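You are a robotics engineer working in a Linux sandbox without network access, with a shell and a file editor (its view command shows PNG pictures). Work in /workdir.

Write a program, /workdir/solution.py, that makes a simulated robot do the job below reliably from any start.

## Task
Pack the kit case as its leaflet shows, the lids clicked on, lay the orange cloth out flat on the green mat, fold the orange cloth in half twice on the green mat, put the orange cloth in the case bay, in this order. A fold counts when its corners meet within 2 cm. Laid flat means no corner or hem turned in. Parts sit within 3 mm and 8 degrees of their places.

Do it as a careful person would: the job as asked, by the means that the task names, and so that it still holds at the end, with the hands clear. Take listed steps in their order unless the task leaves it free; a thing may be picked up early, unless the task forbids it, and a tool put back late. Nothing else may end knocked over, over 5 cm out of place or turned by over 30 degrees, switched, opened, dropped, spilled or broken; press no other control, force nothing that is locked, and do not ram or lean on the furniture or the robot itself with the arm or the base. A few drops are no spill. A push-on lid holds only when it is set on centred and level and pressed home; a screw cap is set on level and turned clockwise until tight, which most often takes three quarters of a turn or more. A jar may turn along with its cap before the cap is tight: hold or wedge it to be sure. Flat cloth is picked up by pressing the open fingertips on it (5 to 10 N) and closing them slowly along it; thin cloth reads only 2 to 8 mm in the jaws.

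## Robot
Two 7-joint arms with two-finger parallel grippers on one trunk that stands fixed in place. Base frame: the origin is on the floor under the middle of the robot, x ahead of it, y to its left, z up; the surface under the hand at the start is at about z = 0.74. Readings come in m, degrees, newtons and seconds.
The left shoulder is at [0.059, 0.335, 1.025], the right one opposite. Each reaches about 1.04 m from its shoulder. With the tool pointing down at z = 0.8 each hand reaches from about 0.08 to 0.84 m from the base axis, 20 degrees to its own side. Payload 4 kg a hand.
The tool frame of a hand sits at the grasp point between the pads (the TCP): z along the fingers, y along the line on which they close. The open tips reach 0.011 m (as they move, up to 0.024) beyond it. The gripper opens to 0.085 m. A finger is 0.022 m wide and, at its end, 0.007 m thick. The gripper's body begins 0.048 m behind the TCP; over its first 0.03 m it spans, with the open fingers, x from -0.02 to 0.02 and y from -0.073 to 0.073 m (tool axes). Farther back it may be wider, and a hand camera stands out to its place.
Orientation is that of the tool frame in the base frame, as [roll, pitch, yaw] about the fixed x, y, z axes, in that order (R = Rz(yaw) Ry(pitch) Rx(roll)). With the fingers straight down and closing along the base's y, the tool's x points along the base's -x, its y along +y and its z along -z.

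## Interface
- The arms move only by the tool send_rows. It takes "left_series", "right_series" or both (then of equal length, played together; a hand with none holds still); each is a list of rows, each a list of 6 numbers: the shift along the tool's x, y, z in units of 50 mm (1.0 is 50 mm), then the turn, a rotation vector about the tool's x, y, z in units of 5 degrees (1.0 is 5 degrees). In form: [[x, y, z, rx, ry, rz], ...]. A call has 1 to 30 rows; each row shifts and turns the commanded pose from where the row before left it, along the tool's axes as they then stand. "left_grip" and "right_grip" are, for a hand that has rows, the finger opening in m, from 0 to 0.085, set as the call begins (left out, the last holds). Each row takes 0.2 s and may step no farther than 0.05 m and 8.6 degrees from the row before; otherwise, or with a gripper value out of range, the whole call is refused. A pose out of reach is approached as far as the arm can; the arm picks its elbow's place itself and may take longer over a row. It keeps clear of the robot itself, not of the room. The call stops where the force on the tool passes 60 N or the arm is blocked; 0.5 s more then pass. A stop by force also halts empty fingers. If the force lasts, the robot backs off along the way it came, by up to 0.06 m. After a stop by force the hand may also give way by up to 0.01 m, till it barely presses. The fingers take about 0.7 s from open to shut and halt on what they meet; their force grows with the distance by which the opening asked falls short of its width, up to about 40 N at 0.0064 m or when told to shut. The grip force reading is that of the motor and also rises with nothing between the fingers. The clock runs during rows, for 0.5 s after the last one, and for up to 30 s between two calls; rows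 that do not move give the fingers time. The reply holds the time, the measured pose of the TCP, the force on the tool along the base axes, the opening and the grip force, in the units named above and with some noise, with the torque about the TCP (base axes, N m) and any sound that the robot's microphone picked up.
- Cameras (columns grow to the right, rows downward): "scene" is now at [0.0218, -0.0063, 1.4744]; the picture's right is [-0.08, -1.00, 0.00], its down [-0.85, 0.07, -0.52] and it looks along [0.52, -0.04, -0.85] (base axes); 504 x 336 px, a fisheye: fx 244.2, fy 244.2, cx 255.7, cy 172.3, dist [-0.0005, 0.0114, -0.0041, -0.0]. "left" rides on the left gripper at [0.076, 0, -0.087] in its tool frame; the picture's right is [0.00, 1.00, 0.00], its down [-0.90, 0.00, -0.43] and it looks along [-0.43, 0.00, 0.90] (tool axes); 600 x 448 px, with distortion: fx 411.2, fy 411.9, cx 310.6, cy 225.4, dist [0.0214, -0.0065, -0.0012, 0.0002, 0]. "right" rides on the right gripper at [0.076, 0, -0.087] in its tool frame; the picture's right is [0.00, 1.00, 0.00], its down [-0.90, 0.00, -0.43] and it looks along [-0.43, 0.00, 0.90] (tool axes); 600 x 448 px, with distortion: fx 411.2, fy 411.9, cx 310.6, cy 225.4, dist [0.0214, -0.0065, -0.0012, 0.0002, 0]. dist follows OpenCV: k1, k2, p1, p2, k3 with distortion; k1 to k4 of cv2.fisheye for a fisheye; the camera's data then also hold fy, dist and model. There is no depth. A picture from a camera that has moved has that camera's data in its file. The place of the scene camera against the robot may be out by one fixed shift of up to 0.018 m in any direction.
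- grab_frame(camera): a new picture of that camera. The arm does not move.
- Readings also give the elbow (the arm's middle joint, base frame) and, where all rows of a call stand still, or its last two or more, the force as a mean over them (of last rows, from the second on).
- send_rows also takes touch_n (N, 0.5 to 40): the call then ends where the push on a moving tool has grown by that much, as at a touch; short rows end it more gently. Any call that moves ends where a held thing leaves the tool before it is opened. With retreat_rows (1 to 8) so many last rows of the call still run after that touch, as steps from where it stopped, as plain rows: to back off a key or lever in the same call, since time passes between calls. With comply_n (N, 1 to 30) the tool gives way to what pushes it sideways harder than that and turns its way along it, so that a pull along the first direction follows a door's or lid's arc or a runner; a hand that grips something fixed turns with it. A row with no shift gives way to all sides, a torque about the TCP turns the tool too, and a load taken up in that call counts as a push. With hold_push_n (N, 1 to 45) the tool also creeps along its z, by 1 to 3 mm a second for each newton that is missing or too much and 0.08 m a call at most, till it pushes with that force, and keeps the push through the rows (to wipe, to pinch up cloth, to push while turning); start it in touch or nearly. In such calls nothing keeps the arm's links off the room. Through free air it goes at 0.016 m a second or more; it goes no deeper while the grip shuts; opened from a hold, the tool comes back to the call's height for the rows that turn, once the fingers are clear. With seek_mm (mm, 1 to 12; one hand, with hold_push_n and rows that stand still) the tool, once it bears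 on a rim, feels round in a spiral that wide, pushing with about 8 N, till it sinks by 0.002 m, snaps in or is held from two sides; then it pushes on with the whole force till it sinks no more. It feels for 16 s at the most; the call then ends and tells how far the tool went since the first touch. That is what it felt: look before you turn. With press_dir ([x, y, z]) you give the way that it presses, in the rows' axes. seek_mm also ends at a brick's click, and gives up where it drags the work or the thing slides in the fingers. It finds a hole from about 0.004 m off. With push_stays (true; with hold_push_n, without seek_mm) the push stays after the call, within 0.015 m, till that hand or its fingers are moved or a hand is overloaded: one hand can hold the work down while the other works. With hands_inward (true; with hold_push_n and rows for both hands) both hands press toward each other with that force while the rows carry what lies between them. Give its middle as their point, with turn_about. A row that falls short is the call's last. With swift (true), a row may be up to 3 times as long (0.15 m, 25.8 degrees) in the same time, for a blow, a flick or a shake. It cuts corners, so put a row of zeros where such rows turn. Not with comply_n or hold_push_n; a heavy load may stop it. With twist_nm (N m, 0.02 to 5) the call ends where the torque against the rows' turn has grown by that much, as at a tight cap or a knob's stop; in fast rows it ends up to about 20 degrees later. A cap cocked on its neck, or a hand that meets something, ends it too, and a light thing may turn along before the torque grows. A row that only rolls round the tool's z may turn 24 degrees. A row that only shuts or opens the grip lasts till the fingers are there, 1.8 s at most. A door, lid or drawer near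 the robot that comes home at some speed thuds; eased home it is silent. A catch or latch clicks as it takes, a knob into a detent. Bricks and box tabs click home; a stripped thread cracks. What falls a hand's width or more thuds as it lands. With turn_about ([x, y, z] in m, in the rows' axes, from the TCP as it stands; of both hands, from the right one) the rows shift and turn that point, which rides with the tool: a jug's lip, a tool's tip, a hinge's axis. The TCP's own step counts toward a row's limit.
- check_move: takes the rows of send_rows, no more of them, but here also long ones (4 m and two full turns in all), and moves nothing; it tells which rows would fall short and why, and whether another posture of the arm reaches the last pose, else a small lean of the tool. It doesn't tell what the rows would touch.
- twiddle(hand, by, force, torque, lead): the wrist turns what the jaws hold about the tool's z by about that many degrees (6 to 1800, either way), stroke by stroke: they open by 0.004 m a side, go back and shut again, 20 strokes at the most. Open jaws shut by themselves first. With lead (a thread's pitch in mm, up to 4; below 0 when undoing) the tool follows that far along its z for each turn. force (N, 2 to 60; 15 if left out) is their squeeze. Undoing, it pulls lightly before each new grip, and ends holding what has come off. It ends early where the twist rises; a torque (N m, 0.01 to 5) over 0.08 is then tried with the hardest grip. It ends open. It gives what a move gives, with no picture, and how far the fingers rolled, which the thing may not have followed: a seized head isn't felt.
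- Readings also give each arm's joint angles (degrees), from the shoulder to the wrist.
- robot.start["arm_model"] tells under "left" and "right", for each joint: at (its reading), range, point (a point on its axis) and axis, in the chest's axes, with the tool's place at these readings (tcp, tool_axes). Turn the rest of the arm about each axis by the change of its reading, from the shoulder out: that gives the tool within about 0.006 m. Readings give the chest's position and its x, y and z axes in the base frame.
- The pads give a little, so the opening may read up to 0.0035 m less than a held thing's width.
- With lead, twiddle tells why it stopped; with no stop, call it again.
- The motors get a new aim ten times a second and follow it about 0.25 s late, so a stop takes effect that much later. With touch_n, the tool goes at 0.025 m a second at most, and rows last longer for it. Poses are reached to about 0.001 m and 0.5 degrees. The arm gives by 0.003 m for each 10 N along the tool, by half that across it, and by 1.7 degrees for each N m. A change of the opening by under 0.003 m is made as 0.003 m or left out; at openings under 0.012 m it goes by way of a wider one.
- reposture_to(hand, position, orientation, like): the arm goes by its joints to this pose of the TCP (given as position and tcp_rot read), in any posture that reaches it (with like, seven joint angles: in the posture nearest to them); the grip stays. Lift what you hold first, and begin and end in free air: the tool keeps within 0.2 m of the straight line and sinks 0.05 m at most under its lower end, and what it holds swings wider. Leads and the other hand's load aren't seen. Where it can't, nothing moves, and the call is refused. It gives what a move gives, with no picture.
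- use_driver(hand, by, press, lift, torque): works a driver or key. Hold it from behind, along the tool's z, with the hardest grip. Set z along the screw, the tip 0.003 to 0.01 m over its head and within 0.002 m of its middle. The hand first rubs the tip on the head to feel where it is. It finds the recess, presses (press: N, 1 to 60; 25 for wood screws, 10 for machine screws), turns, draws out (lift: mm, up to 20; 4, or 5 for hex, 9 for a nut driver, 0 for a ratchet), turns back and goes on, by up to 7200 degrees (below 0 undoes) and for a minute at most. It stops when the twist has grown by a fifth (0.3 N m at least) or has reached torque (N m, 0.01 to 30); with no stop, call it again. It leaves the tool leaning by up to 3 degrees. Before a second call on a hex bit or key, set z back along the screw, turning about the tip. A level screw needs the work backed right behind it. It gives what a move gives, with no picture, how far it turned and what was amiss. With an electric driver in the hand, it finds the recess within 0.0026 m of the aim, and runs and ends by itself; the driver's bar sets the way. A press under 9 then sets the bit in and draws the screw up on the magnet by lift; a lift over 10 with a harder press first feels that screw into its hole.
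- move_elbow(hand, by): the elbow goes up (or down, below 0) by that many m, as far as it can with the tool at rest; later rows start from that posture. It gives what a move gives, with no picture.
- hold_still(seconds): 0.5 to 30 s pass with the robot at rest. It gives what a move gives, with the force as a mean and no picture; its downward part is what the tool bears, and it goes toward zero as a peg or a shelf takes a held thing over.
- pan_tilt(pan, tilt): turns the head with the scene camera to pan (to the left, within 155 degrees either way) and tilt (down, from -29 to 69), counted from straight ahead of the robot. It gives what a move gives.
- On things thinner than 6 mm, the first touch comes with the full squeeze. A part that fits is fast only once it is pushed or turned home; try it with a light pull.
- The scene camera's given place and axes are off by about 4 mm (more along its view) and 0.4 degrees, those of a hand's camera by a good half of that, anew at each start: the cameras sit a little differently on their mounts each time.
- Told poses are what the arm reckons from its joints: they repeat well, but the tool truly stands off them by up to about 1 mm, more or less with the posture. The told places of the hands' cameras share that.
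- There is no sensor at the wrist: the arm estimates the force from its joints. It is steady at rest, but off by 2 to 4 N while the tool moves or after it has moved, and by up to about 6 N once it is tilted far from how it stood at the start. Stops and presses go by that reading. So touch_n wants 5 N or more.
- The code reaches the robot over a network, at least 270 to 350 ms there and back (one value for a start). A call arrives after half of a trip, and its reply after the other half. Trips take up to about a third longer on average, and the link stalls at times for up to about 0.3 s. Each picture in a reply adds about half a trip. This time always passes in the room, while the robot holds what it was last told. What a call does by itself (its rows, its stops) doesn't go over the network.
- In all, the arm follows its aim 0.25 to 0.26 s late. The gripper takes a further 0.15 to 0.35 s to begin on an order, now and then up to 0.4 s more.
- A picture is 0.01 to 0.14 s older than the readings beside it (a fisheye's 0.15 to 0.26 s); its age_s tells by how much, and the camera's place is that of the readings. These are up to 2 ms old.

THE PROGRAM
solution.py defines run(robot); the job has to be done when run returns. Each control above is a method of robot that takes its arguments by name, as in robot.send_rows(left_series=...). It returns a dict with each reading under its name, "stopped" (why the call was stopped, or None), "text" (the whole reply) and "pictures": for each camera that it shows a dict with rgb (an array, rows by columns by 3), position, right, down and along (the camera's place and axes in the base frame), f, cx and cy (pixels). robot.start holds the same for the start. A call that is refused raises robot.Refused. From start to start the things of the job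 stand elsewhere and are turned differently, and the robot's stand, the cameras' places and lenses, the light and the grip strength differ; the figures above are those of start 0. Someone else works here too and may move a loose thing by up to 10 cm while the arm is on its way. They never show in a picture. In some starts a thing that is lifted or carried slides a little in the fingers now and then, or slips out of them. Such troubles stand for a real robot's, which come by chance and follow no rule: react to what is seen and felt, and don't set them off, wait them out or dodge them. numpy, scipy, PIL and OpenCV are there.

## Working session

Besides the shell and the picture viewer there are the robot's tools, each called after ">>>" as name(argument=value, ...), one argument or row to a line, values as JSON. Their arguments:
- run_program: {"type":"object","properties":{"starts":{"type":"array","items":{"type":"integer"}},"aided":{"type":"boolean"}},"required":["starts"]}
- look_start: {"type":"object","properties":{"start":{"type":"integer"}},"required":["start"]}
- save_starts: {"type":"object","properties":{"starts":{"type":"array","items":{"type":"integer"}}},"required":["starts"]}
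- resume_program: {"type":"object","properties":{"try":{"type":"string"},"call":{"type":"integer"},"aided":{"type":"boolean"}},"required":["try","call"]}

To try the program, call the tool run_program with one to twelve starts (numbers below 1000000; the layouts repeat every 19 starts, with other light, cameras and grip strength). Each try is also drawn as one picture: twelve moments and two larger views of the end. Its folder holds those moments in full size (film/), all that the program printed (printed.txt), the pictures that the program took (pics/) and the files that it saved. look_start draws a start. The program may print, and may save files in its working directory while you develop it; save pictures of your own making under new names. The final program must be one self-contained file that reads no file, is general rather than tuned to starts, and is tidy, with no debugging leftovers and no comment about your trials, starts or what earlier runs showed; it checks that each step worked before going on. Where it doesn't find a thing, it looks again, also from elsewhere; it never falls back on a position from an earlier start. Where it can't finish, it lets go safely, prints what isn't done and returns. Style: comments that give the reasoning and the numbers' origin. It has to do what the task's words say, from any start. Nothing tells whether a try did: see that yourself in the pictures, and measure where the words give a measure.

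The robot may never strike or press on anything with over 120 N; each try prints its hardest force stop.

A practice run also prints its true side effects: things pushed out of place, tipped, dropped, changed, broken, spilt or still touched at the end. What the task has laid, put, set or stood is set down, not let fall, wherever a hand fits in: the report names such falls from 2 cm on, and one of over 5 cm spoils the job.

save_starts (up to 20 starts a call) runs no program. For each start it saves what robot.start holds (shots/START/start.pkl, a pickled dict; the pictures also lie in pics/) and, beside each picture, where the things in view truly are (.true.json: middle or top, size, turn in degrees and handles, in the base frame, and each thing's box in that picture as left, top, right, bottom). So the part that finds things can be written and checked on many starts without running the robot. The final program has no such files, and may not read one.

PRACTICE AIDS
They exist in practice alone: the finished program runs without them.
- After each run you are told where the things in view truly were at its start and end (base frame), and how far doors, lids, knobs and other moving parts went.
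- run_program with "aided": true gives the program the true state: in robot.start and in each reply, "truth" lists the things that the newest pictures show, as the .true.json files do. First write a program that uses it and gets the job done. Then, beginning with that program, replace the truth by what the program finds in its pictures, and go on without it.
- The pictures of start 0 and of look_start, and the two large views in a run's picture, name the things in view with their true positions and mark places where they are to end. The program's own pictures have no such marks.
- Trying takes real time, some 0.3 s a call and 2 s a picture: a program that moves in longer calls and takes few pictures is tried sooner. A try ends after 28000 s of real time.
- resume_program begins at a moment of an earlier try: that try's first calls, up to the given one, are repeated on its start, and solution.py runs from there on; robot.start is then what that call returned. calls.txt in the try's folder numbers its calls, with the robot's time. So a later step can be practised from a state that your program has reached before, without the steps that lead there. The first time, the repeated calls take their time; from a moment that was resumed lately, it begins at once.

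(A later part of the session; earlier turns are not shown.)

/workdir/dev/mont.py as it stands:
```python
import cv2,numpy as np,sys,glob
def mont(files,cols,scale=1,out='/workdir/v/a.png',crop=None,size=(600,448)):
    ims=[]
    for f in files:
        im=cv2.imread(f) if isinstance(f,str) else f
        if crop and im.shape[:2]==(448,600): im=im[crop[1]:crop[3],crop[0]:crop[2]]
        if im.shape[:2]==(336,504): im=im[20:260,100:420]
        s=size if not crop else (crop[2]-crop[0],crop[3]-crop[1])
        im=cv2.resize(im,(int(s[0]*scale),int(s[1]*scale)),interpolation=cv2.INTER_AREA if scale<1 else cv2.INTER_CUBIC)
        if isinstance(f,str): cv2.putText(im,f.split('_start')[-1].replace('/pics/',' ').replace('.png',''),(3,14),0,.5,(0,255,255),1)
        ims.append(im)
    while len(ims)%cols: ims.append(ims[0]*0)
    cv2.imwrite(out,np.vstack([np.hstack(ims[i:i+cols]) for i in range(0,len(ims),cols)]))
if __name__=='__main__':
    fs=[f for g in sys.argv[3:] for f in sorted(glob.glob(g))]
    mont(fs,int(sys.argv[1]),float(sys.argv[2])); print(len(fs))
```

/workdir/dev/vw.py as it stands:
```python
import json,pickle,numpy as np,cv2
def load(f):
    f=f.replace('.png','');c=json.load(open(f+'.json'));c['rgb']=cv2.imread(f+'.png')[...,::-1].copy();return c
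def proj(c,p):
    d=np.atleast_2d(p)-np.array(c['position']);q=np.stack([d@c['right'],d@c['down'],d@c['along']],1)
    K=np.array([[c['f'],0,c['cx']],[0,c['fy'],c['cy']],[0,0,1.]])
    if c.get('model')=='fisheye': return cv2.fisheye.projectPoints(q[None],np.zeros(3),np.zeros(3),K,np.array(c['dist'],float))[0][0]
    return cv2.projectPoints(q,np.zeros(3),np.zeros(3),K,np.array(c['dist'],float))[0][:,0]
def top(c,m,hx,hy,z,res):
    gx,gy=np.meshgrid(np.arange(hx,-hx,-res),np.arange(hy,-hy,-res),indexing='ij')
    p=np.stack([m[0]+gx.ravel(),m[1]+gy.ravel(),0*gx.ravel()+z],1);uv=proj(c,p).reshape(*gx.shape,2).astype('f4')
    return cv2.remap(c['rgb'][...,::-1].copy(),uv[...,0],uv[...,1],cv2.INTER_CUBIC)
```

```bash
cd /workdir; cat src/10_motion.py
```

```text
# ---------------------------------------------------------------------------------- motion
# A pose is (x, y, z, yaw, lean x, lean y).  x, y, z is the end of the shut fingers.  The hand
# camera stands out toward yaw + 180 and the jaws close along yaw + 90.  The lean tips the
# fingers from straight down toward that horizontal direction, by its length in degrees.

TIP = 0.024                                 # the shut fingertips beyond the TCP
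WRIST = 0.3335                              # fingertips to wrist centre, from the arm model
ARM = 0.26, 0.715                           # shoulder to wrist: the elbow allows 0.23 to 0.735
SHOULDER = {hand: vec(0.059, 0.335 * SIDE[hand], 1.025) for hand in HANDS}
FINGERS_DOWN = np.diag([-1.0, 1.0, -1.0])
WIDE = 0.085
ROW_TIME = 0.2
ELBOW_UP = [0, 15, 0, 90, 0, 70, 0]         # the posture with every roll joint in mid-range


def pose(xy, z, yaw, lean=(0, 0)):
    return vec(xy[0], xy[1], z, yaw, lean[0], lean[1])


def shifted(p, xy=(0, 0), z=0.0):
    return p + vec(xy[0], xy[1], z, 0, 0, 0)


def tool_frame(p):
    """The TCP's place and axes at a pose."""
    turn = Rotation.from_rotvec([p[5], -p[4], 0], degrees=True) \
        * Rotation.from_euler('z', p[3], degrees=True)
    axes = turn.as_matrix() @ FINGERS_DOWN
    return p[:3] - TIP * axes[:, 2], axes


def stretch_of(hand, p):
    return norm(p[:3] - WRIST * tool_frame(p)[1][:, 2] - SHOULDER[hand])


def reachable(hand, p, along=None):
    """The pose, leant from or to the shoulder (or along a given line) till the arm gets there."""
    p = p.copy()
    away = unit((p[:3] - SHOULDER[hand])[:2])
    if along is not None:
        away = along * np.sign(along @ away)
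    for _ in range(100):
        stretch = stretch_of(hand, p)
        if ARM[0] <= stretch <= ARM[1]:
            break
        p[4:] += 0.5 * away * np.sign(stretch - ARM[1])
    return p


def yaw_room(hand, p):
    """Degrees left before the last joint ends, which it does with the camera under the forearm."""
    middle = 180 * SIDE[hand] + bearing(p[:3] - SHOULDER[hand])
    return 170 - abs(p[3] - middle)


def rows_between(a, b, speed):
    """How many rows a move takes at that speed and at 8 degrees a row, just under the limit."""
    step = b - a
    travel = norm(step[:3]) + TIP * np.radians(norm(step[4:]))
    return max(travel / (speed * ROW_TIME), (abs(step[3]) + norm(step[4:])) / 8)


class Arms:
    """Moves the hands through poses.  Rows are worked out from the pose last read."""

    def __init__(self, robot):
        self.robot = robot
        self.readings = dict(robot.start)
        self.yaw = {hand: 0.0 for hand in HANDS}

    def frame(self, hand):
        turn = Rotation.from_euler('xyz', self.readings[hand + '_tcp_rot'], degrees=True)
        return vec(*self.readings[hand + '_position']), turn.as_matrix()

    def pose(self, hand):
        tcp, axes = self.frame(hand)
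        lean = unit(axes[:2, 2]) * np.degrees(np.arccos(np.clip(-axes[2, 2], -1, 1)))
        upright = Rotation.from_rotvec([-lean[1], lean[0], 0], degrees=True).as_matrix() @ axes
        yaw = self.yaw[hand] + wrap(bearing(-upright[:, 0]) - self.yaw[hand])
        return vec(*(tcp + TIP * axes[:, 2]), yaw, *lean)

    def width(self, hand):
        return self.readings[hand + '_grip_width']

    def push(self, hand):
        return vec(*self.readings[hand + '_contact_force'])

    def call(self, control, **arguments):
        try:
            reply = getattr(self.robot, control)(**arguments)
        except self.robot.Refused as refusal:
            raise Trouble(f'{control} was refused: {refusal}') from refusal
        self.readings.update(reply)
        return reply

    def play(self, paths, grips=None, **options):
        """One row per pose.  Any stop but the touch that was asked for is trouble."""
        series = {}
        for hand, path in paths.items():
            frames = [self.frame(hand)] + [tool_frame(p) for p in path]
            series[hand] = [
                [*(axes.T @ (next_tcp - tcp) / 0.05).round(6).tolist(),
                 *(Rotation.from_matrix(axes.T @ next_axes).as_rotvec(degrees=True) / 5)
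                 .round(6).tolist()]
                for (tcp, axes), (next_tcp, next_axes) in zip(frames, frames[1:])]
        opening = {hand + '_grip': float(width) for hand, width in (grips or {}).items()}
        count = len(path)
        for first in range(0, count, 20):       # 20 rows turn less than half way round
            rows = {hand + '_series': series[hand][first:first + 20] for hand in paths}
            reply = self.call('send_rows', **rows, **opening, **options)
            opening = {}
            for hand in paths:
                self.yaw[hand] = self.pose(hand)[3]
            if reply['stopped']:
                if 'seek_mm' in options or 'as much as was asked' in reply['stopped']:
                    return reply
                raise Trouble(reply['stopped'])
            if 'out of reach' in reply['text']:
                raise Trouble('a hand fell short of its pose')
        return reply

    def move(self, targets, grips=None, speed=0.2, settle=0, **options):
        """Straight to the targets; then so many still rows."""
        starts = {hand: self.pose(hand) for hand in targets}
        count = max(1, *(rows_between(starts[hand], targets[hand], speed) for hand in targets))
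        shares = [*np.linspace(0, 1, int(np.ceil(count)) + 1)[1:], *[1] * settle]
        paths = {hand: [starts[hand] + share * (targets[hand] - starts[hand]) for share in shares]
                 for hand in targets}
        return self.play(paths, grips, **options)

    def go(self, hand, target, grip=None, **options):
        return self.move({hand: target}, None if grip is None else {hand: grip}, **options)

    def trace(self, hand, stops, speed):
        """Through these poses without a halt."""
        path = [self.pose(hand)]
        for stop in stops:
            path += list(np.linspace(path[-1], stop, int(rows_between(path[-1], stop, speed)) + 2)[1:])
        return self.play({hand: path[1:] + path[-1:]})

    def hold(self, grips, rows=1, **options):
        """Set the fingers with the hands standing still.  A gripper may be late to begin, so wait
        till each has come to its opening or squeezes something.
        """
        ways = {hand: np.sign(width - self.width(hand)) for hand, width in grips.items()}
        for order in (grips, None, None, None):
            before = {hand: self.width(hand) for hand in grips}
            self.play({hand: [self.pose(hand)] * rows for hand in grips}, order, **options)
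            if all((width - self.width(hand)) * ways[hand] < 0.002
                   or self.readings[hand + '_finger_force'] > (8 if abs(self.width(hand) - before[hand]) < 0.001 else 25)
                   for hand, width in grips.items()):
                break

    def rise(self, hands, z, **options):
        """Straight up to a height, if not there yet."""
        poses = {hand: self.pose(hand) for hand in hands}
        targets = {hand: reachable(hand, shifted(p, z=z - p[2]))
                   for hand, p in poses.items() if p[2] < z - 0.002}
        if targets:
            self.move(targets, **options)

    @staticmethod
    def rest(hand):
        """Beside the work, high above it and out of the other arm's way."""
        return pose((0.40, 0.40 * SIDE[hand]), 1.0, 180 * SIDE[hand])

    def park(self, hands):
        self.rise(hands, 0.88)
        self.move({hand: self.rest(hand) for hand in hands}, {hand: WIDE for hand in hands})

    def unwind(self, hand):
        """To the resting pose by the joints, which also puts the elbow in its best place."""
        tcp, _ = tool_frame(self.rest(hand))
        self.call('reposture_to', hand=hand, position=tcp.tolist(), orientation=[180, 0, 0],
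                  like=ELBOW_UP)
        self.yaw[hand] = 180.0 * SIDE[hand]

    def keep_posture(self, hand):
        """The arm picks its elbow's place itself and may swing it right over.  Call this at rest."""
        if abs(self.readings[hand + '_joint angles'][2]) > 60:
            self.unwind(hand)
```

```bash
cd /workdir; for s in 96 97 98 99 100 101 103 105 106 108 109 111; do echo "== $s"; grep -h "GRIP\|SHEET\|TROUBLE\|STEP\|BAY" runs/059_start$s/log.txt | tail -22 | awk '/SHEET 0\.[45]/{f=1} f' | cut -c1-110; done; python dev/off.py 059 2>/dev/null | cut -c1-200 | head -80
```

```text
== 96
SHEET 0.504 [ 0.5247 -0.1355] -89.2 [0.2575 0.1762] 0.0049
SHEET 0.508 [ 0.6064 -0.1645] 2.1 [0.259  0.1765] 0.0052
GRIP [0.0029, 0.0036]
TROUBLE the pinch did not take the cloth rightly
SHEET 0.497 [ 0.6041 -0.164 ] -1.7 [0.2555 0.1754] 0.0045
GRIP [0.0043, 0.0036]
SHEET 0.263 [ 0.5018 -0.093 ] 88.6 [0.1794 0.1326] 0.0055
GRIP [0.0072, 0.004]
BAY [0.1737 0.1287] 0.0059 [-0.014 -0.02 ]
== 97
SHEET 0.512 [ 0.4719 -0.0855] 89.8 [0.2582 0.1784] 0.0028
SHEET 0.51 [ 0.556  -0.1153] 0.4 [0.2579 0.1777] 0.0034
GRIP [0.0044, 0.0037]
SHEET 0.267 [ 0.4517 -0.0425] 89.4 [0.1819 0.1328] 0.0074
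GRIP [0.0089, 0.0033]
BAY [0.1755 0.1269] 0.0048 [-0.0081 -0.0199]
== 98
SHEET 0.514 [ 0.4235 -0.0858] -89.4 [0.2638 0.176 ] 0.0107
SHEET 0.518 [ 0.5036 -0.1164] 0.9 [0.2633 0.1769] 0.0087
GRIP [0.0024, 0.0024]
TROUBLE the pinch did not take the cloth rightly
SHEET 0.496 [ 0.5035 -0.1199] -3.8 [0.2571 0.1738] 0.0122
GRIP [0.004, 0.0035]
SHEET 0.262 [ 0.3997 -0.0428] 89.8 [0.1785 0.1331] 0.0061
GRIP [0.0035, 0.0033]
BAY [0.1742 0.1338] 0.0087 [ 0.0005 -0.0219]
== 99
SHEET 0.519 [ 0.6642 -0.164 ] -55.4 [0.2944 0.1786] 0.0833
GRIP [0.0029]
GRIP [0.0024]
SHEET 0.786 [ 0.6181 -0.1891] 83.1 [0.3462 0.2089] 0.0442
SHEET 0.81 [ 0.5559 -0.1658] 0.0 [0.3513 0.2106] 0.0431
SHEET 0.843 [ 0.5557 -0.1673] 0.8 [0.3536 0.2156] 0.0146
SHEET 0.838 [ 0.5549 -0.171 ] -88.7 [0.3517 0.2147] 0.0121
SHEET 0.999 [ 0.6001 -0.1653] 88.5 [0.3531 0.2548] 0.0049
SHEET 1.009 [ 0.5549 -0.1648] 0.4 [0.3548 0.2559] 0.0048
GRIP [0.0029, 0.0024]
SHEET 0.507 [ 0.4741 -0.1349] -88.7 [0.2571 0.1774] 0.0046
SHEET 0.511 [ 0.5552 -0.1659] 0.2 [0.2596 0.1774] 0.0048
GRIP [0.0024, 0.0029]
TROUBLE the pinch did not take the cloth rightly
SHEET 0.496 [ 0.5533 -0.1638] 1.9 [0.2557 0.1748] 0.0051
GRIP [0.0048, 0.0031]
== 100
SHEET 0.509 [ 0.5738 -0.0847] 90.0 [0.2574 0.1776] 0.0026
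SHEET 0.506 [ 0.6544 -0.1142] 1.1 [0.2573 0.1771] 0.0026
GRIP [0.0029, 0.0045]
TROUBLE the pinch did not take the cloth rightly
SHEET 0.503 [ 0.6574 -0.1145] -2.0 [0.2566 0.1762] 0.0036
GRIP [0.0029, 0.0038]
TROUBLE the pinch did not take the cloth rightly
SHEET 0.495 [ 0.6572 -0.1139] -1.5 [0.2558 0.1746] 0.0047
GRIP [0.0051, 0.0045]
SHEET 0.259 [ 0.5522 -0.0417] 89.5 [0.1782 0.1314] 0.006
GRIP [0.0032, 0.0045]
BAY [0.1791 0.1291] 0.0115 [-0.0131 -0.0179]
== 101
SHEET 0.51 [ 0.4251 -0.2332] 88.4 [0.2581 0.1777] 0.0027
SHEET 0.509 [ 0.5045 -0.2641] 0.7 [0.2572 0.1778] 0.0022
GRIP [0.0032, 0.0032]
SHEET 0.314 [ 0.3824 -0.1982] -88.8 [0.1833 0.1678] 0.0415
STEP redo
== 103
SHEET 0.466 [ 0.7586 -0.1237] 82.3 [0.2562 0.1771] 0.0516
GRIP [0.0024]
GRIP [0.0051]
SHEET 0.734 [ 0.7049 -0.0977] -70.9 [0.3434 0.2025] 0.0672
SHEET 0.741 [ 0.6493 -0.114 ] -1.9 [0.3469 0.203 ] 0.0657
SHEET 0.84 [ 0.6533 -0.1069] 2.4 [0.3532 0.2206] 0.0282
SHEET 0.837 [ 0.6537 -0.1096] 88.7 [0.3509 0.2206] 0.0296
SHEET 1.002 [ 0.7052 -0.1123] -89.4 [0.3542 0.2546] 0.005
SHEET 0.995 [ 0.6564 -0.1155] -1.5 [0.3526 0.2541] 0.0064
GRIP [0.0056, 0.0024]
SHEET 0.492 [ 0.5789 -0.0789] 87.0 [0.2559 0.173 ] 0.0063
SHEET 0.496 [ 0.6565 -0.1151] 0.7 [0.2556 0.1751] 0.0065
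GRIP [0.0024, 0.0032]
TROUBLE the pinch did not take the cloth rightly
SHEET 0.486 [ 0.6579 -0.1142] 1.7 [0.251  0.1742] 0.0075
GRIP [0.004, 0.0032]
SHEET 0.262 [ 0.5518 -0.0401] -89.7 [0.1846 0.129 ] 0.0085
GRIP [0.0056, 0.0061]
BAY [0.1696 0.1292] 0.0088 [-0.0088 -0.017 ]
STEP fetch
== 105
SHEET 0.504 [ 0.5736 -0.032 ] -89.8 [0.2574 0.1764] 0.0044
SHEET 0.502 [ 0.6537 -0.0641] 0.6 [0.2568 0.1755] 0.0035
GRIP [0.0036, 0.0044]
SHEET 0.26 [0.5492 0.0047] -89.1 [0.1792 0.1311] 0.0054
GRIP [0.002, 0.0056]
TROUBLE the fingers did not get under all layers
SHEET 0.257 [0.5363 0.0009] -87.1 [0.1792 0.1293] 0.0054
GRIP [0.0024, 0.01]
TROUBLE the fingers did not get under all layers
SHEET 0.271 [5.225e-01 2.000e-04] -82.6 [0.1808 0.1363] 0.0085
STEP redo
== 106
SHEET 0.427 [ 0.7335 -0.1068] -10.4 [0.2461 0.1603] 0.0262
GRIP [0.0028]
GRIP [0.0041]
SHEET 0.646 [ 0.6944 -0.1277] 6.8 [0.2984 0.1927] 0.013
SHEET 0.628 [ 0.655  -0.1146] 87.6 [0.292 0.192] 0.0157
SHEET 0.868 [ 0.6992 -0.1068] -88.0 [0.3082 0.2562] 0.0193
SHEET 0.869 [ 0.6544 -0.1144] -0.6 [0.308  0.2563] 0.0173
SHEET 1.006 [ 0.655  -0.1133] 1.2 [0.3531 0.2565] 0.0068
GRIP [0.0024, 0.0088]
SHEET 0.512 [ 0.5717 -0.0831] 88.7 [0.2585 0.1781] 0.0029
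SHEET 0.508 [ 0.6548 -0.1153] 1.1 [0.2572 0.1774] 0.004
GRIP [0.0028, 0.0043]
TROUBLE the pinch did not take the cloth rightly
SHEET 0.499 [ 0.6603 -0.1141] -0.2 [0.2551 0.1761] 0.0043
TROUBLE stopped in row 7 (right hand): the force on the tool passed its limit at 60 N (the readings are from a
SHEET 0.469 [ 0.6601 -0.1158] -1.7 [0.2417 0.175 ] 0.0054
STEP redo
== 108
SHEET 0.506 [ 0.4728 -0.1357] 89.8 [0.256  0.1778] 0.0046
SHEET 0.507 [ 0.5559 -0.165 ] 0.5 [0.2572 0.1772] 0.0028
GRIP [0.0031, 0.0037]
SHEET 0.262 [ 0.4513 -0.0951] -88.3 [0.178  0.1331] 0.0093
GRIP [0.0, 0.0037]
TROUBLE the fingers did not get under all layers
SHEET 0.261 [ 0.4451 -0.0955] -86.6 [0.1774 0.1343] 0.0095
GRIP [0.0, 0.0037]
TROUBLE the fingers did not get under all layers
SHEET 0.272 [ 0.4437 -0.0926] 87.3 [0.1826 0.1351] 0.0101
GRIP [0.0024, 0.0031]
BAY [0.1723 0.1349] 0.0176 [ 0.016  -0.0149]
STEP fetch
== 109
SHEET 0.51 [ 0.5224 -0.0856] -90.0 [0.257  0.1785] 0.0026
SHEET 0.507 [ 0.6034 -0.1154] 0.5 [0.2571 0.1774] 0.002
GRIP [0.0032, 0.0043]
SHEET 0.263 [ 0.5013 -0.0382] -86.4 [0.1783 0.134 ] 0.0096
GRIP [0.0043, 0.0041]
BAY [0.175  0.1314] 0.0051 [-0.007 -0.019]
== 111
SHEET 0.501 [ 0.4247 -0.1875] -89.4 [0.256  0.1758] 0.0117
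SHEET 0.506 [ 0.505  -0.2155] 1.4 [0.2564 0.1774] 0.0072
GRIP [0.0029, 0.004]
TROUBLE the pinch did not take the cloth rightly
SHEET 0.497 [ 0.51   -0.2131] 3.2 [0.2545 0.1763] 0.0107
GRIP [0.0043, 0.0068]
SHEET 0.261 [ 0.4018 -0.1476] 88.8 [0.1785 0.1321] 0.0075
GRIP [0.0023, 0.004]
TROUBLE the fingers did not get under all layers
SHEET 0.261 [ 0.3927 -0.1495] -89.2 [0.1779 0.1328] 0.0085
GRIP [0.0023, 0.004]
TROUBLE the fingers did not get under all layers
SHEET 0.261 [ 0.3791 -0.1506] -87.4 [0.1776 0.1334] 0.0091
GRIP [0.0023, 0.0036]
BAY [0.1705 0.1414] 0.0207 [ 0.019 -0.017]
STEP fetch
059_start100 268 F1 size [257. 178.] flaw 3 0:(-3,2,z2) 3:(0,1,z1) 1:(7,11,z12) 2:(1,1,z1)
059_start100 279 F1 size [257. 177.] flaw 3 0:(-0,2,z3) 3:(4,2,z1) 1:(5,12,z12) 2:(-2,2,z1)
059_start100 295 F1 size [257. 176.] flaw 4 0:(1,2,z3) 3:(5,2,z1) 1:(9,10,z9) 2:(-0,2,z1)
059_start100 312 F1 size [256. 175.] flaw 5 0:(1,-0,z3) 3:(4,-0,z1) 1:(10,9,z9) 2:(1,0,z1)
059_start100 334 F2 size [178. 131.] flaw 6 0:(2,3,z6) 3:(4,1,z3) 1:(4,8,z1) 2:(2,4,z2)
059_start100 369 BAY size [179. 129.] flaw 12 0:(17,14,z4) 2:(3,4,z3) 3:(0,0,z3) 1:(6,2,z1)
059_start101 163 F2 size [142. 128.] flaw 36 0:(40,-4,z1) 3:(-3,-7,z1) 1:(10,-7,z2) 2:(41,5,z6)
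059_start101 332 F1 size [258. 178.] flaw 3 0:(-1,2,z2) 3:(1,1,z1) 1:(4,1,z2) 2:(0,3,z1)
059_start101 343 F1 size [257. 178.] flaw 2 0:(3,2,z2) 3:(4,1,z1) 1:(0,2,z2) 2:(-3,3,z1)
059_start103 156 F2 size [162. 152.] flaw 32 0:(43,-16,z2) 3:(-7,46,z11) 1:(16,46,z1) 2:(16,43,z7)
059_start103 305 F1 size [256. 173.] flaw 6 0:(-1,2,z8) 3:(1,4,z6) 1:(1,3,z3) 2:(-1,0,z1)
059_start103 316 F1 size [256. 175.] flaw 6 0:(-2,2,z7) 3:(-1,3,z5) 1:(3,3,z3) 2:(0,1,z1)
059_start103 332 F1 size [251. 174.] flaw 8 0:(19,-5,z3) 3:(-2,8,z11) 1:(5,2,z3) 2:(3,0,z1)
059_start103 354 F2 size [185. 129.] flaw 8 0:(-3,15,z1) 3:(7,1,z1) 1:(11,6,z6) 2:(11,0,z2)
059_start103 392 BAY size [170. 129.] flaw 9 1:(5,0,z5) 2:(0,14,z3) 0:(13,24,z1) 3:(0,17,z1)
059_start105 325 F1 size [257. 176.] flaw 4 0:(-3,4,z2) 3:(2,2,z1) 1:(1,4,z3) 2:(-2,2,z1)
059_start105 336 F1 size [257. 176.] flaw 4 0:(2,2,z3) 3:(5,2,z1) 1:(-1,3,z3) 2:(-4,1,z1)
059_start105 359 F2 size [179. 131.] flaw 5 0:(3,8,z8) 3:(7,1,z7) 1:(1,10,z2) 2:(7,-0,z4)
059_start105 388 F2 size [179. 129.] flaw 5 0:(3,8,z8) 3:(8,0,z6) 1:(3,10,z2) 2:(8,-2,z4)
059_start105 416 F2 size [181. 136.] flaw 8 0:(-6,31,z2) 3:(10,-1,z8) 1:(4,11,z3) 2:(9,-0,z5)
059_start106 308 F1 size [258. 178.] flaw 3 0:(0,4,z3) 3:(2,2,z2) 1:(3,4,z5) 2:(2,1,z1)
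059_start106 319 F1 size [257. 177.] flaw 4 0:(2,2,z3) 3:(3,1,z2) 1:(2,4,z5) 2:(-0,2,z1)
059_start106 335 F1 size [255. 176.] flaw 4 0:(5,0,z4) 3:(5,-1,z2) 1:(10,2,z7) 2:(2,-0,z1)
059_start106 347 F1 size [242. 175.] flaw 5 0:(2,1,z4) 3:(3,1,z2) 1:(17,1,z7) 2:(0,1,z1)
059_start108 157 F2 size [156. 135.] flaw 42 0:(39,-3,z22) 3:(-2,8,z1) 1:(-6,47,z1) 2:(-1,45,z3)
059_start108 274 F1 size [256. 178.] flaw 5 0:(2,3,z1) 3:(3,2,z2) 1:(-1,2,z1) 2:(-2,4,z2)
059_start108 285 F1 size [257. 177.] flaw 3 0:(1,2,z1) 3:(2,1,z2) 1:(2,0,z1) 2:(0,2,z2)
059_start108 307 F2 size [178. 133.] flaw 9 0:(1,6,z1) 3:(-1,11,z1) 1:(5,-2,z5) 2:(-2,7,z5)
059_start108 335 F2 size [177. 134.] flaw 10 0:(2,5,z1) 3:(1,10,z1) 1:(7,-3,z5) 2:(-4,12,z4)
059_start108 363 F2 size [183. 135.] flaw 10 0:(9,3,z1) 3:(6,8,z1) 1:(12,-4,z5) 2:(-8,27,z1)
059_start108 398 BAY size [172. 135.] flaw 18 1:(5,2,z70) 0:(0,0,z64) 3:(2,62,z23) 2:(58,102,z1)
059_start109 343 F1 size [257. 178.] flaw 3 0:(-1,5,z8) 3:(1,3,z8) 1:(2,3,z3) 2:(-0,3,z1)
059_start109 354 F1 size [257. 177.] flaw 2 0:(2,2,z6) 3:(4,1,z5) 1:(0,1,z3) 2:(-3,1,z1)
059_start109 376 F2 size [178. 134.] flaw 10 0:(1,10,z8) 3:(6,1,z12) 1:(3,16,z1) 2:(-0,6,z2)
059_start109 411 BAY size [175. 131.] flaw 5 3:(0,0,z15) 0:(15,8,z6) 2:(4,5,z3) 1:(7,1,z1)
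059_start111 157 F2 size [148. 138.] flaw 36 0:(20,34,z2) 3:(-3,5,z1) 1:(-7,25,z1) 2:(41,59,z11)
059_start111 327 F1 size [256. 176.] flaw 12 0:(5,1,z6) 3:(-0,1,z1) 1:(-7,18,z3) 2:(-1,2,z1)
059_start111 338 F1 size [256. 177.] flaw 7 0:(4,3,z6) 3:(-2,2,z1) 1:(-4,17,z4) 2:(2,1,z1)
059_start111 354 F1 size [254. 176.] flaw 11 0:(13,-5,z5) 3:(2,1,z1) 1:(1,11,z4) 2:(3,-1,z1)
059_start111 379 F2 size [178. 132.] flaw 8 0:(-5,18,z1) 3:(4,0,z5) 1:(9,4,z8) 2:(4,-1,z7)
059_start111 407 F2 size [178. 133.] flaw 8 0:(-3,15,z1) 3:(6,-3,z5) 1:(6,8,z8) 2:(5,-3,z7)
059_start111 435 F2 size [178. 133.] flaw 9 0:(-3,15,z1) 3:(6,-3,z5) 1:(3,9,z8) 2:(6,-4,z7)
059_start111 470 BAY size [170. 141.] flaw 21 2:(12,6,z54) 3:(0,0,z49) 1:(18,67,z4) 0:(17,85,z1)
059_start96 416 F1 size [258. 176.] flaw 5 0:(-3,3,z4) 3:(4,1,z1) 1:(3,3,z6) 2:(-4,6,z1)
059_start96 427 F1 size [259. 176.] flaw 5 0:(-3,3,z3) 3:(4,0,z1) 1:(8,0,z5) 2:(0,3,z1)
059_start96 443 F1 size [256. 175.] flaw 4 0:(0,-0,z4) 3:(1,2,z1) 1:(9,-2,z6) 2:(3,0,z1)
059_start96 466 F2 size [179. 133.] flaw 6 0:(2,7,z1) 3:(5,2,z2) 1:(-3,15,z10) 2:(5,-1,z3)
059_start96 504 BAY size [174. 129.] flaw 6 1:(16,9,z10) 2:(1,2,z4) 3:(0,0,z3) 0:(6,0,z1)
059_start97 328 F1 size [258. 178.] flaw 3 0:(1,1,z4) 3:(1,2,z6) 1:(2,3,z1) 2:(2,4,z4)
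059_start97 339 F1 size [258. 178.] flaw 3 0:(0,-1,z4) 3:(0,0,z6) 1:(3,2,z1) 2:(4,2,z3)
059_start97 361 F2 size [182. 133.] flaw 7 0:(5,3,z2) 3:(6,5,z1) 1:(8,-0,z3) 2:(-4,23,z6)
059_start97 396 BAY size [176. 127.] flaw 5 2:(19,8,z8) 1:(0,0,z4) 0:(2,4,z3) 3:(2,4,z1)
059_start98 157 F2 size [159. 142.] flaw 49 0:(11,15,z1) 3:(-1,4,z1) 1:(44,-13,z1) 2:(40,4,z3)
059_start98 343 F1 size [264. 176.] flaw 11 0:(-3,7,z2) 3:(14,4,z4) 1:(10,3,z1) 2:(-7,13,z1)
059_start98 354 F1 size [263. 177.] flaw 9 0:(1,5,z2) 3:(18,2,z4) 1:(6,3,z1) 2:(-11,15,z1)
059_start98 370 F1 size [257. 174.] flaw 12 0:(1,3,z1) 3:(18,1,z3) 1:(3,0,z1) 2:(-8,7,z1)
059_start98 392 F2 size [178. 133.] flaw 6 0:(6,4,z7) 3:(-1,25,z7) 1:(8,6,z3) 2:(5,7,z1)
059_start98 427 BAY size [174. 134.] flaw 9 0:(1,4,z7) 3:(31,13,z6) 1:(0,0,z4) 2:(0,7,z2)
059_start99 177 F2 size [173. 139.] flaw 29 0:(42,-11,z1) 3:(-3,50,z1) 1:(13,19,z1) 2:(23,33,z3)
059_start99 260 F2 size [208. 103.] flaw 33 0:(93,49,z1) 3:(27,-20,z1) 1:(-0,40,z1) 2:(51,17,z25)
059_start99 404 F1 size [257. 177.] flaw 5 0:(-2,5,z3) 3:(8,2,z3) 1:(2,4,z1) 2:(-0,10,z7)
059_start99 415 F1 size [260. 177.] flaw 5 0:(1,2,z3) 3:(12,0,z3) 1:(2,2,z1) 2:(1,7,z7)
059_start99 431 F1 size [256. 175.] flaw 5 0:(4,-1,z4) 3:(14,-1,z3) 1:(0,5,z1) 2:(10,0,z4)
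```

```bash
cd /workdir; cat dev/crops.py; cat dev/t.py; cat dev/pre.py; grep -h " pic " runs/059_start97/log.txt | tail -14 | cut -c1-60; grep -h " pic " runs/059_start98/log.txt | tail -14 | cut -c1-60
```

```text
# dev/crops.py RUN cols x0,y0,x1,y1 scale [i:j] : the run's logged pictures, turned upright and cropped
exec(open('/workdir/dev/t.py').read())
F=eval('log(sys.argv[1])[%s]'%(sys.argv[5] if len(sys.argv)>5 else ':')); x0,y0,x1,y1=eval(sys.argv[3]); k=float(sys.argv[4]); ims=[]
for e in F:
    im=cv2.imread(e['file']+'.png')[::-1,::-1][y0:y1,x0:x1]; im=np.clip(im*(235/np.percentile(im,99)),0,255).astype(np.uint8)
    im=cv2.resize(im,None,fx=k,fy=k,interpolation=cv2.INTER_CUBIC); cv2.putText(im,str(e['n']),(3,14),0,.5,(0,255,255),1); ims.append(im)
mont(ims,int(sys.argv[2]),1,size=ims[0].shape[1::-1])
import glob,json,pickle,sys,os
_src=''.join(open(f).read() for f in sorted(glob.glob('/workdir/src/*.py')))
exec(compile(_src,'src','exec'))
sys.path.insert(0,'/workdir/dev')
from vw import load
from mont import mont
np.set_printoptions(precision=4,suppress=True,linewidth=200)
CAMAX=np.array([[0,1,0],[-.9023,0,-.4311],[-.4311,0,.9023]]).T
def say(*a): print(*a)
def V(f,fix=np.zeros(6),w=.085):
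    c=load(f); v=View(c,fix); v.file=f
    if 'scene' not in f:
        u,_,vt=np.linalg.svd(CAMAX); ca=u@vt
        axes=v.told[1]@ca.T; tcp=v.told[0]-axes@vec(.076,0,-.087); v.hide_fingers(tcp,axes,w); v.tcp=tcp; v.tool=axes
    return v
def pics(run,cam=''): return sorted(glob.glob(f'/workdir/runs/{run}/pics/*{cam}.png'))
def bgr(v): return v.rgb[...,::-1].copy()

import re
def log(run):
    """pictures of a run with the width, truth so far"""
    out=[];w={'l':.085,'r':.085};T={};pose_={}
    for l in open(f'/workdir/runs/{run}/log.txt'):
        t=l.split()
        if len(t)>12 and t[1] in'lr' and 'w' in t: w[t[1]]=float(t[t.index('w')+1]); pose_[t[1]]=vec(*map(float,t[2:8]))
        elif t and t[0]=='TRUTH':
            m=re.match(r'TRUTH (.*) (\[.*\]) tilt (\S+)',l)
            if m: T[m[1]]=vec(*eval(m[2]),float(m[3]))
        elif len(t)>3 and t[1]=='pic': out.append(dict(n=int(t[0]),cam=t[2],file=f'/workdir/runs/{run}/pics/{t[3].rstrip(".")}',w=w.get(t[2][0],0),T=dict(T),pose=pose_.get(t[2][0])))
    return out
def runfix(run,cam='left'): return calibrate([V(e['file']) for e in log(run) if e['cam']==cam][:4])
PARTS=[(c,k) for k in('pot','lid') for c in LEAFLET_ORDER]+[('dark','pusher')]
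TN=lambda p:{'pot':'%s parts pot','lid':'%s pot lid','pusher':'%s pusher'}[p[1]]%p[0]
def layout(s):
    T={}
    for f in glob.glob(f'/workdir/shots/{s%19}/**/*.true.json',recursive=True):
        d=json.load(open(f)); d=d if isinstance(d,list) else d.get('things',d)
        for t in d: T[t['name']]=vec(*t.get('centre',t.get('top',[0,0,0])),0)
    return T
_n=[0]
def setup(robot,mat,fix=None):
    arms=Arms(robot); eyes=Eyes(arms); arms.yaw={h:180.*SIDE[h] for h in HANDS}
    for h in HANDS: arms.yaw[h]=arms.pose(h)[3]
    if fix is not None: eyes.fix['right']=vec(*fix)
    return arms,eyes,Cloth(arms,eyes,vec(*mat),FakeKit(Case(vec(*mat)+(.06,.365),0)))
def corners(eyes,tag='',cam='scene'):
    eyes.look(cam); C=vec(*TRUTH['orange cloth']['own_corners']); say('NOTE',tag,' '.join('%.0f,%.0f,%.0f'%tuple((p-(0,0,.74))*1000) for p in C)); return C
FIX20=[-0.00016589,0.00169048,0.00128623,-0.00177518,0.00647707,0.00168987]
class FakeKit:
    def __init__(s,case): s.case=case
    def find_case(s): pass
def realkit(c):
    c.arms.park(['right']); c.kit=Kit(c.arms,c.eyes,c.case,c.eyes.look('scene')); return c.kit
361 pic right 409_right
364 pic left 412_left
373 pic left 422_left [[0.393, 0.043, 0.742], [0.389, 0.04, 
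375 pic left 424_left [[0.393, 0.043, 0.742], [0.39, 0.04, 0
377 pic left 426_left [[0.393, 0.043, 0.742], [0.39, 0.04, 0
381 pic left 430_left [[0.385, 0.044, 0.742], [0.381, 0.041,
383 pic left 432_left [[0.488, 0.042, 0.786], [0.482, 0.036,
384 pic scene 433_scene [[0.49, 0.041, 0.786], [0.484, 0.036
396 pic left 445_left [[0.595, 0.34, 0.749], [0.593, 0.336, 
398 pic left 447_left
400 pic left 449_left
402 pic left 451_left
404 pic left 453_left
406 pic left 456_left
392 pic right 441_right
395 pic left 445_left
404 pic left 454_left [[0.342, 0.043, 0.747], [0.344, 0.041,
406 pic left 456_left [[0.343, 0.043, 0.747], [0.346, 0.04, 
408 pic left 458_left [[0.341, 0.042, 0.747], [0.343, 0.04, 
412 pic left 462_left [[0.326, 0.038, 0.747], [0.328, 0.036,
414 pic left 464_left [[0.402, 0.039, 0.793], [0.42, 0.037, 
415 pic scene 465_scene [[0.402, 0.039, 0.792], [0.422, 0.03
427 pic left 477_left [[0.539, 0.331, 0.753], [0.538, 0.327,
429 pic left 479_left
431 pic left 481_left
433 pic left 483_left
435 pic left 485_left
437 pic left 487_left
```

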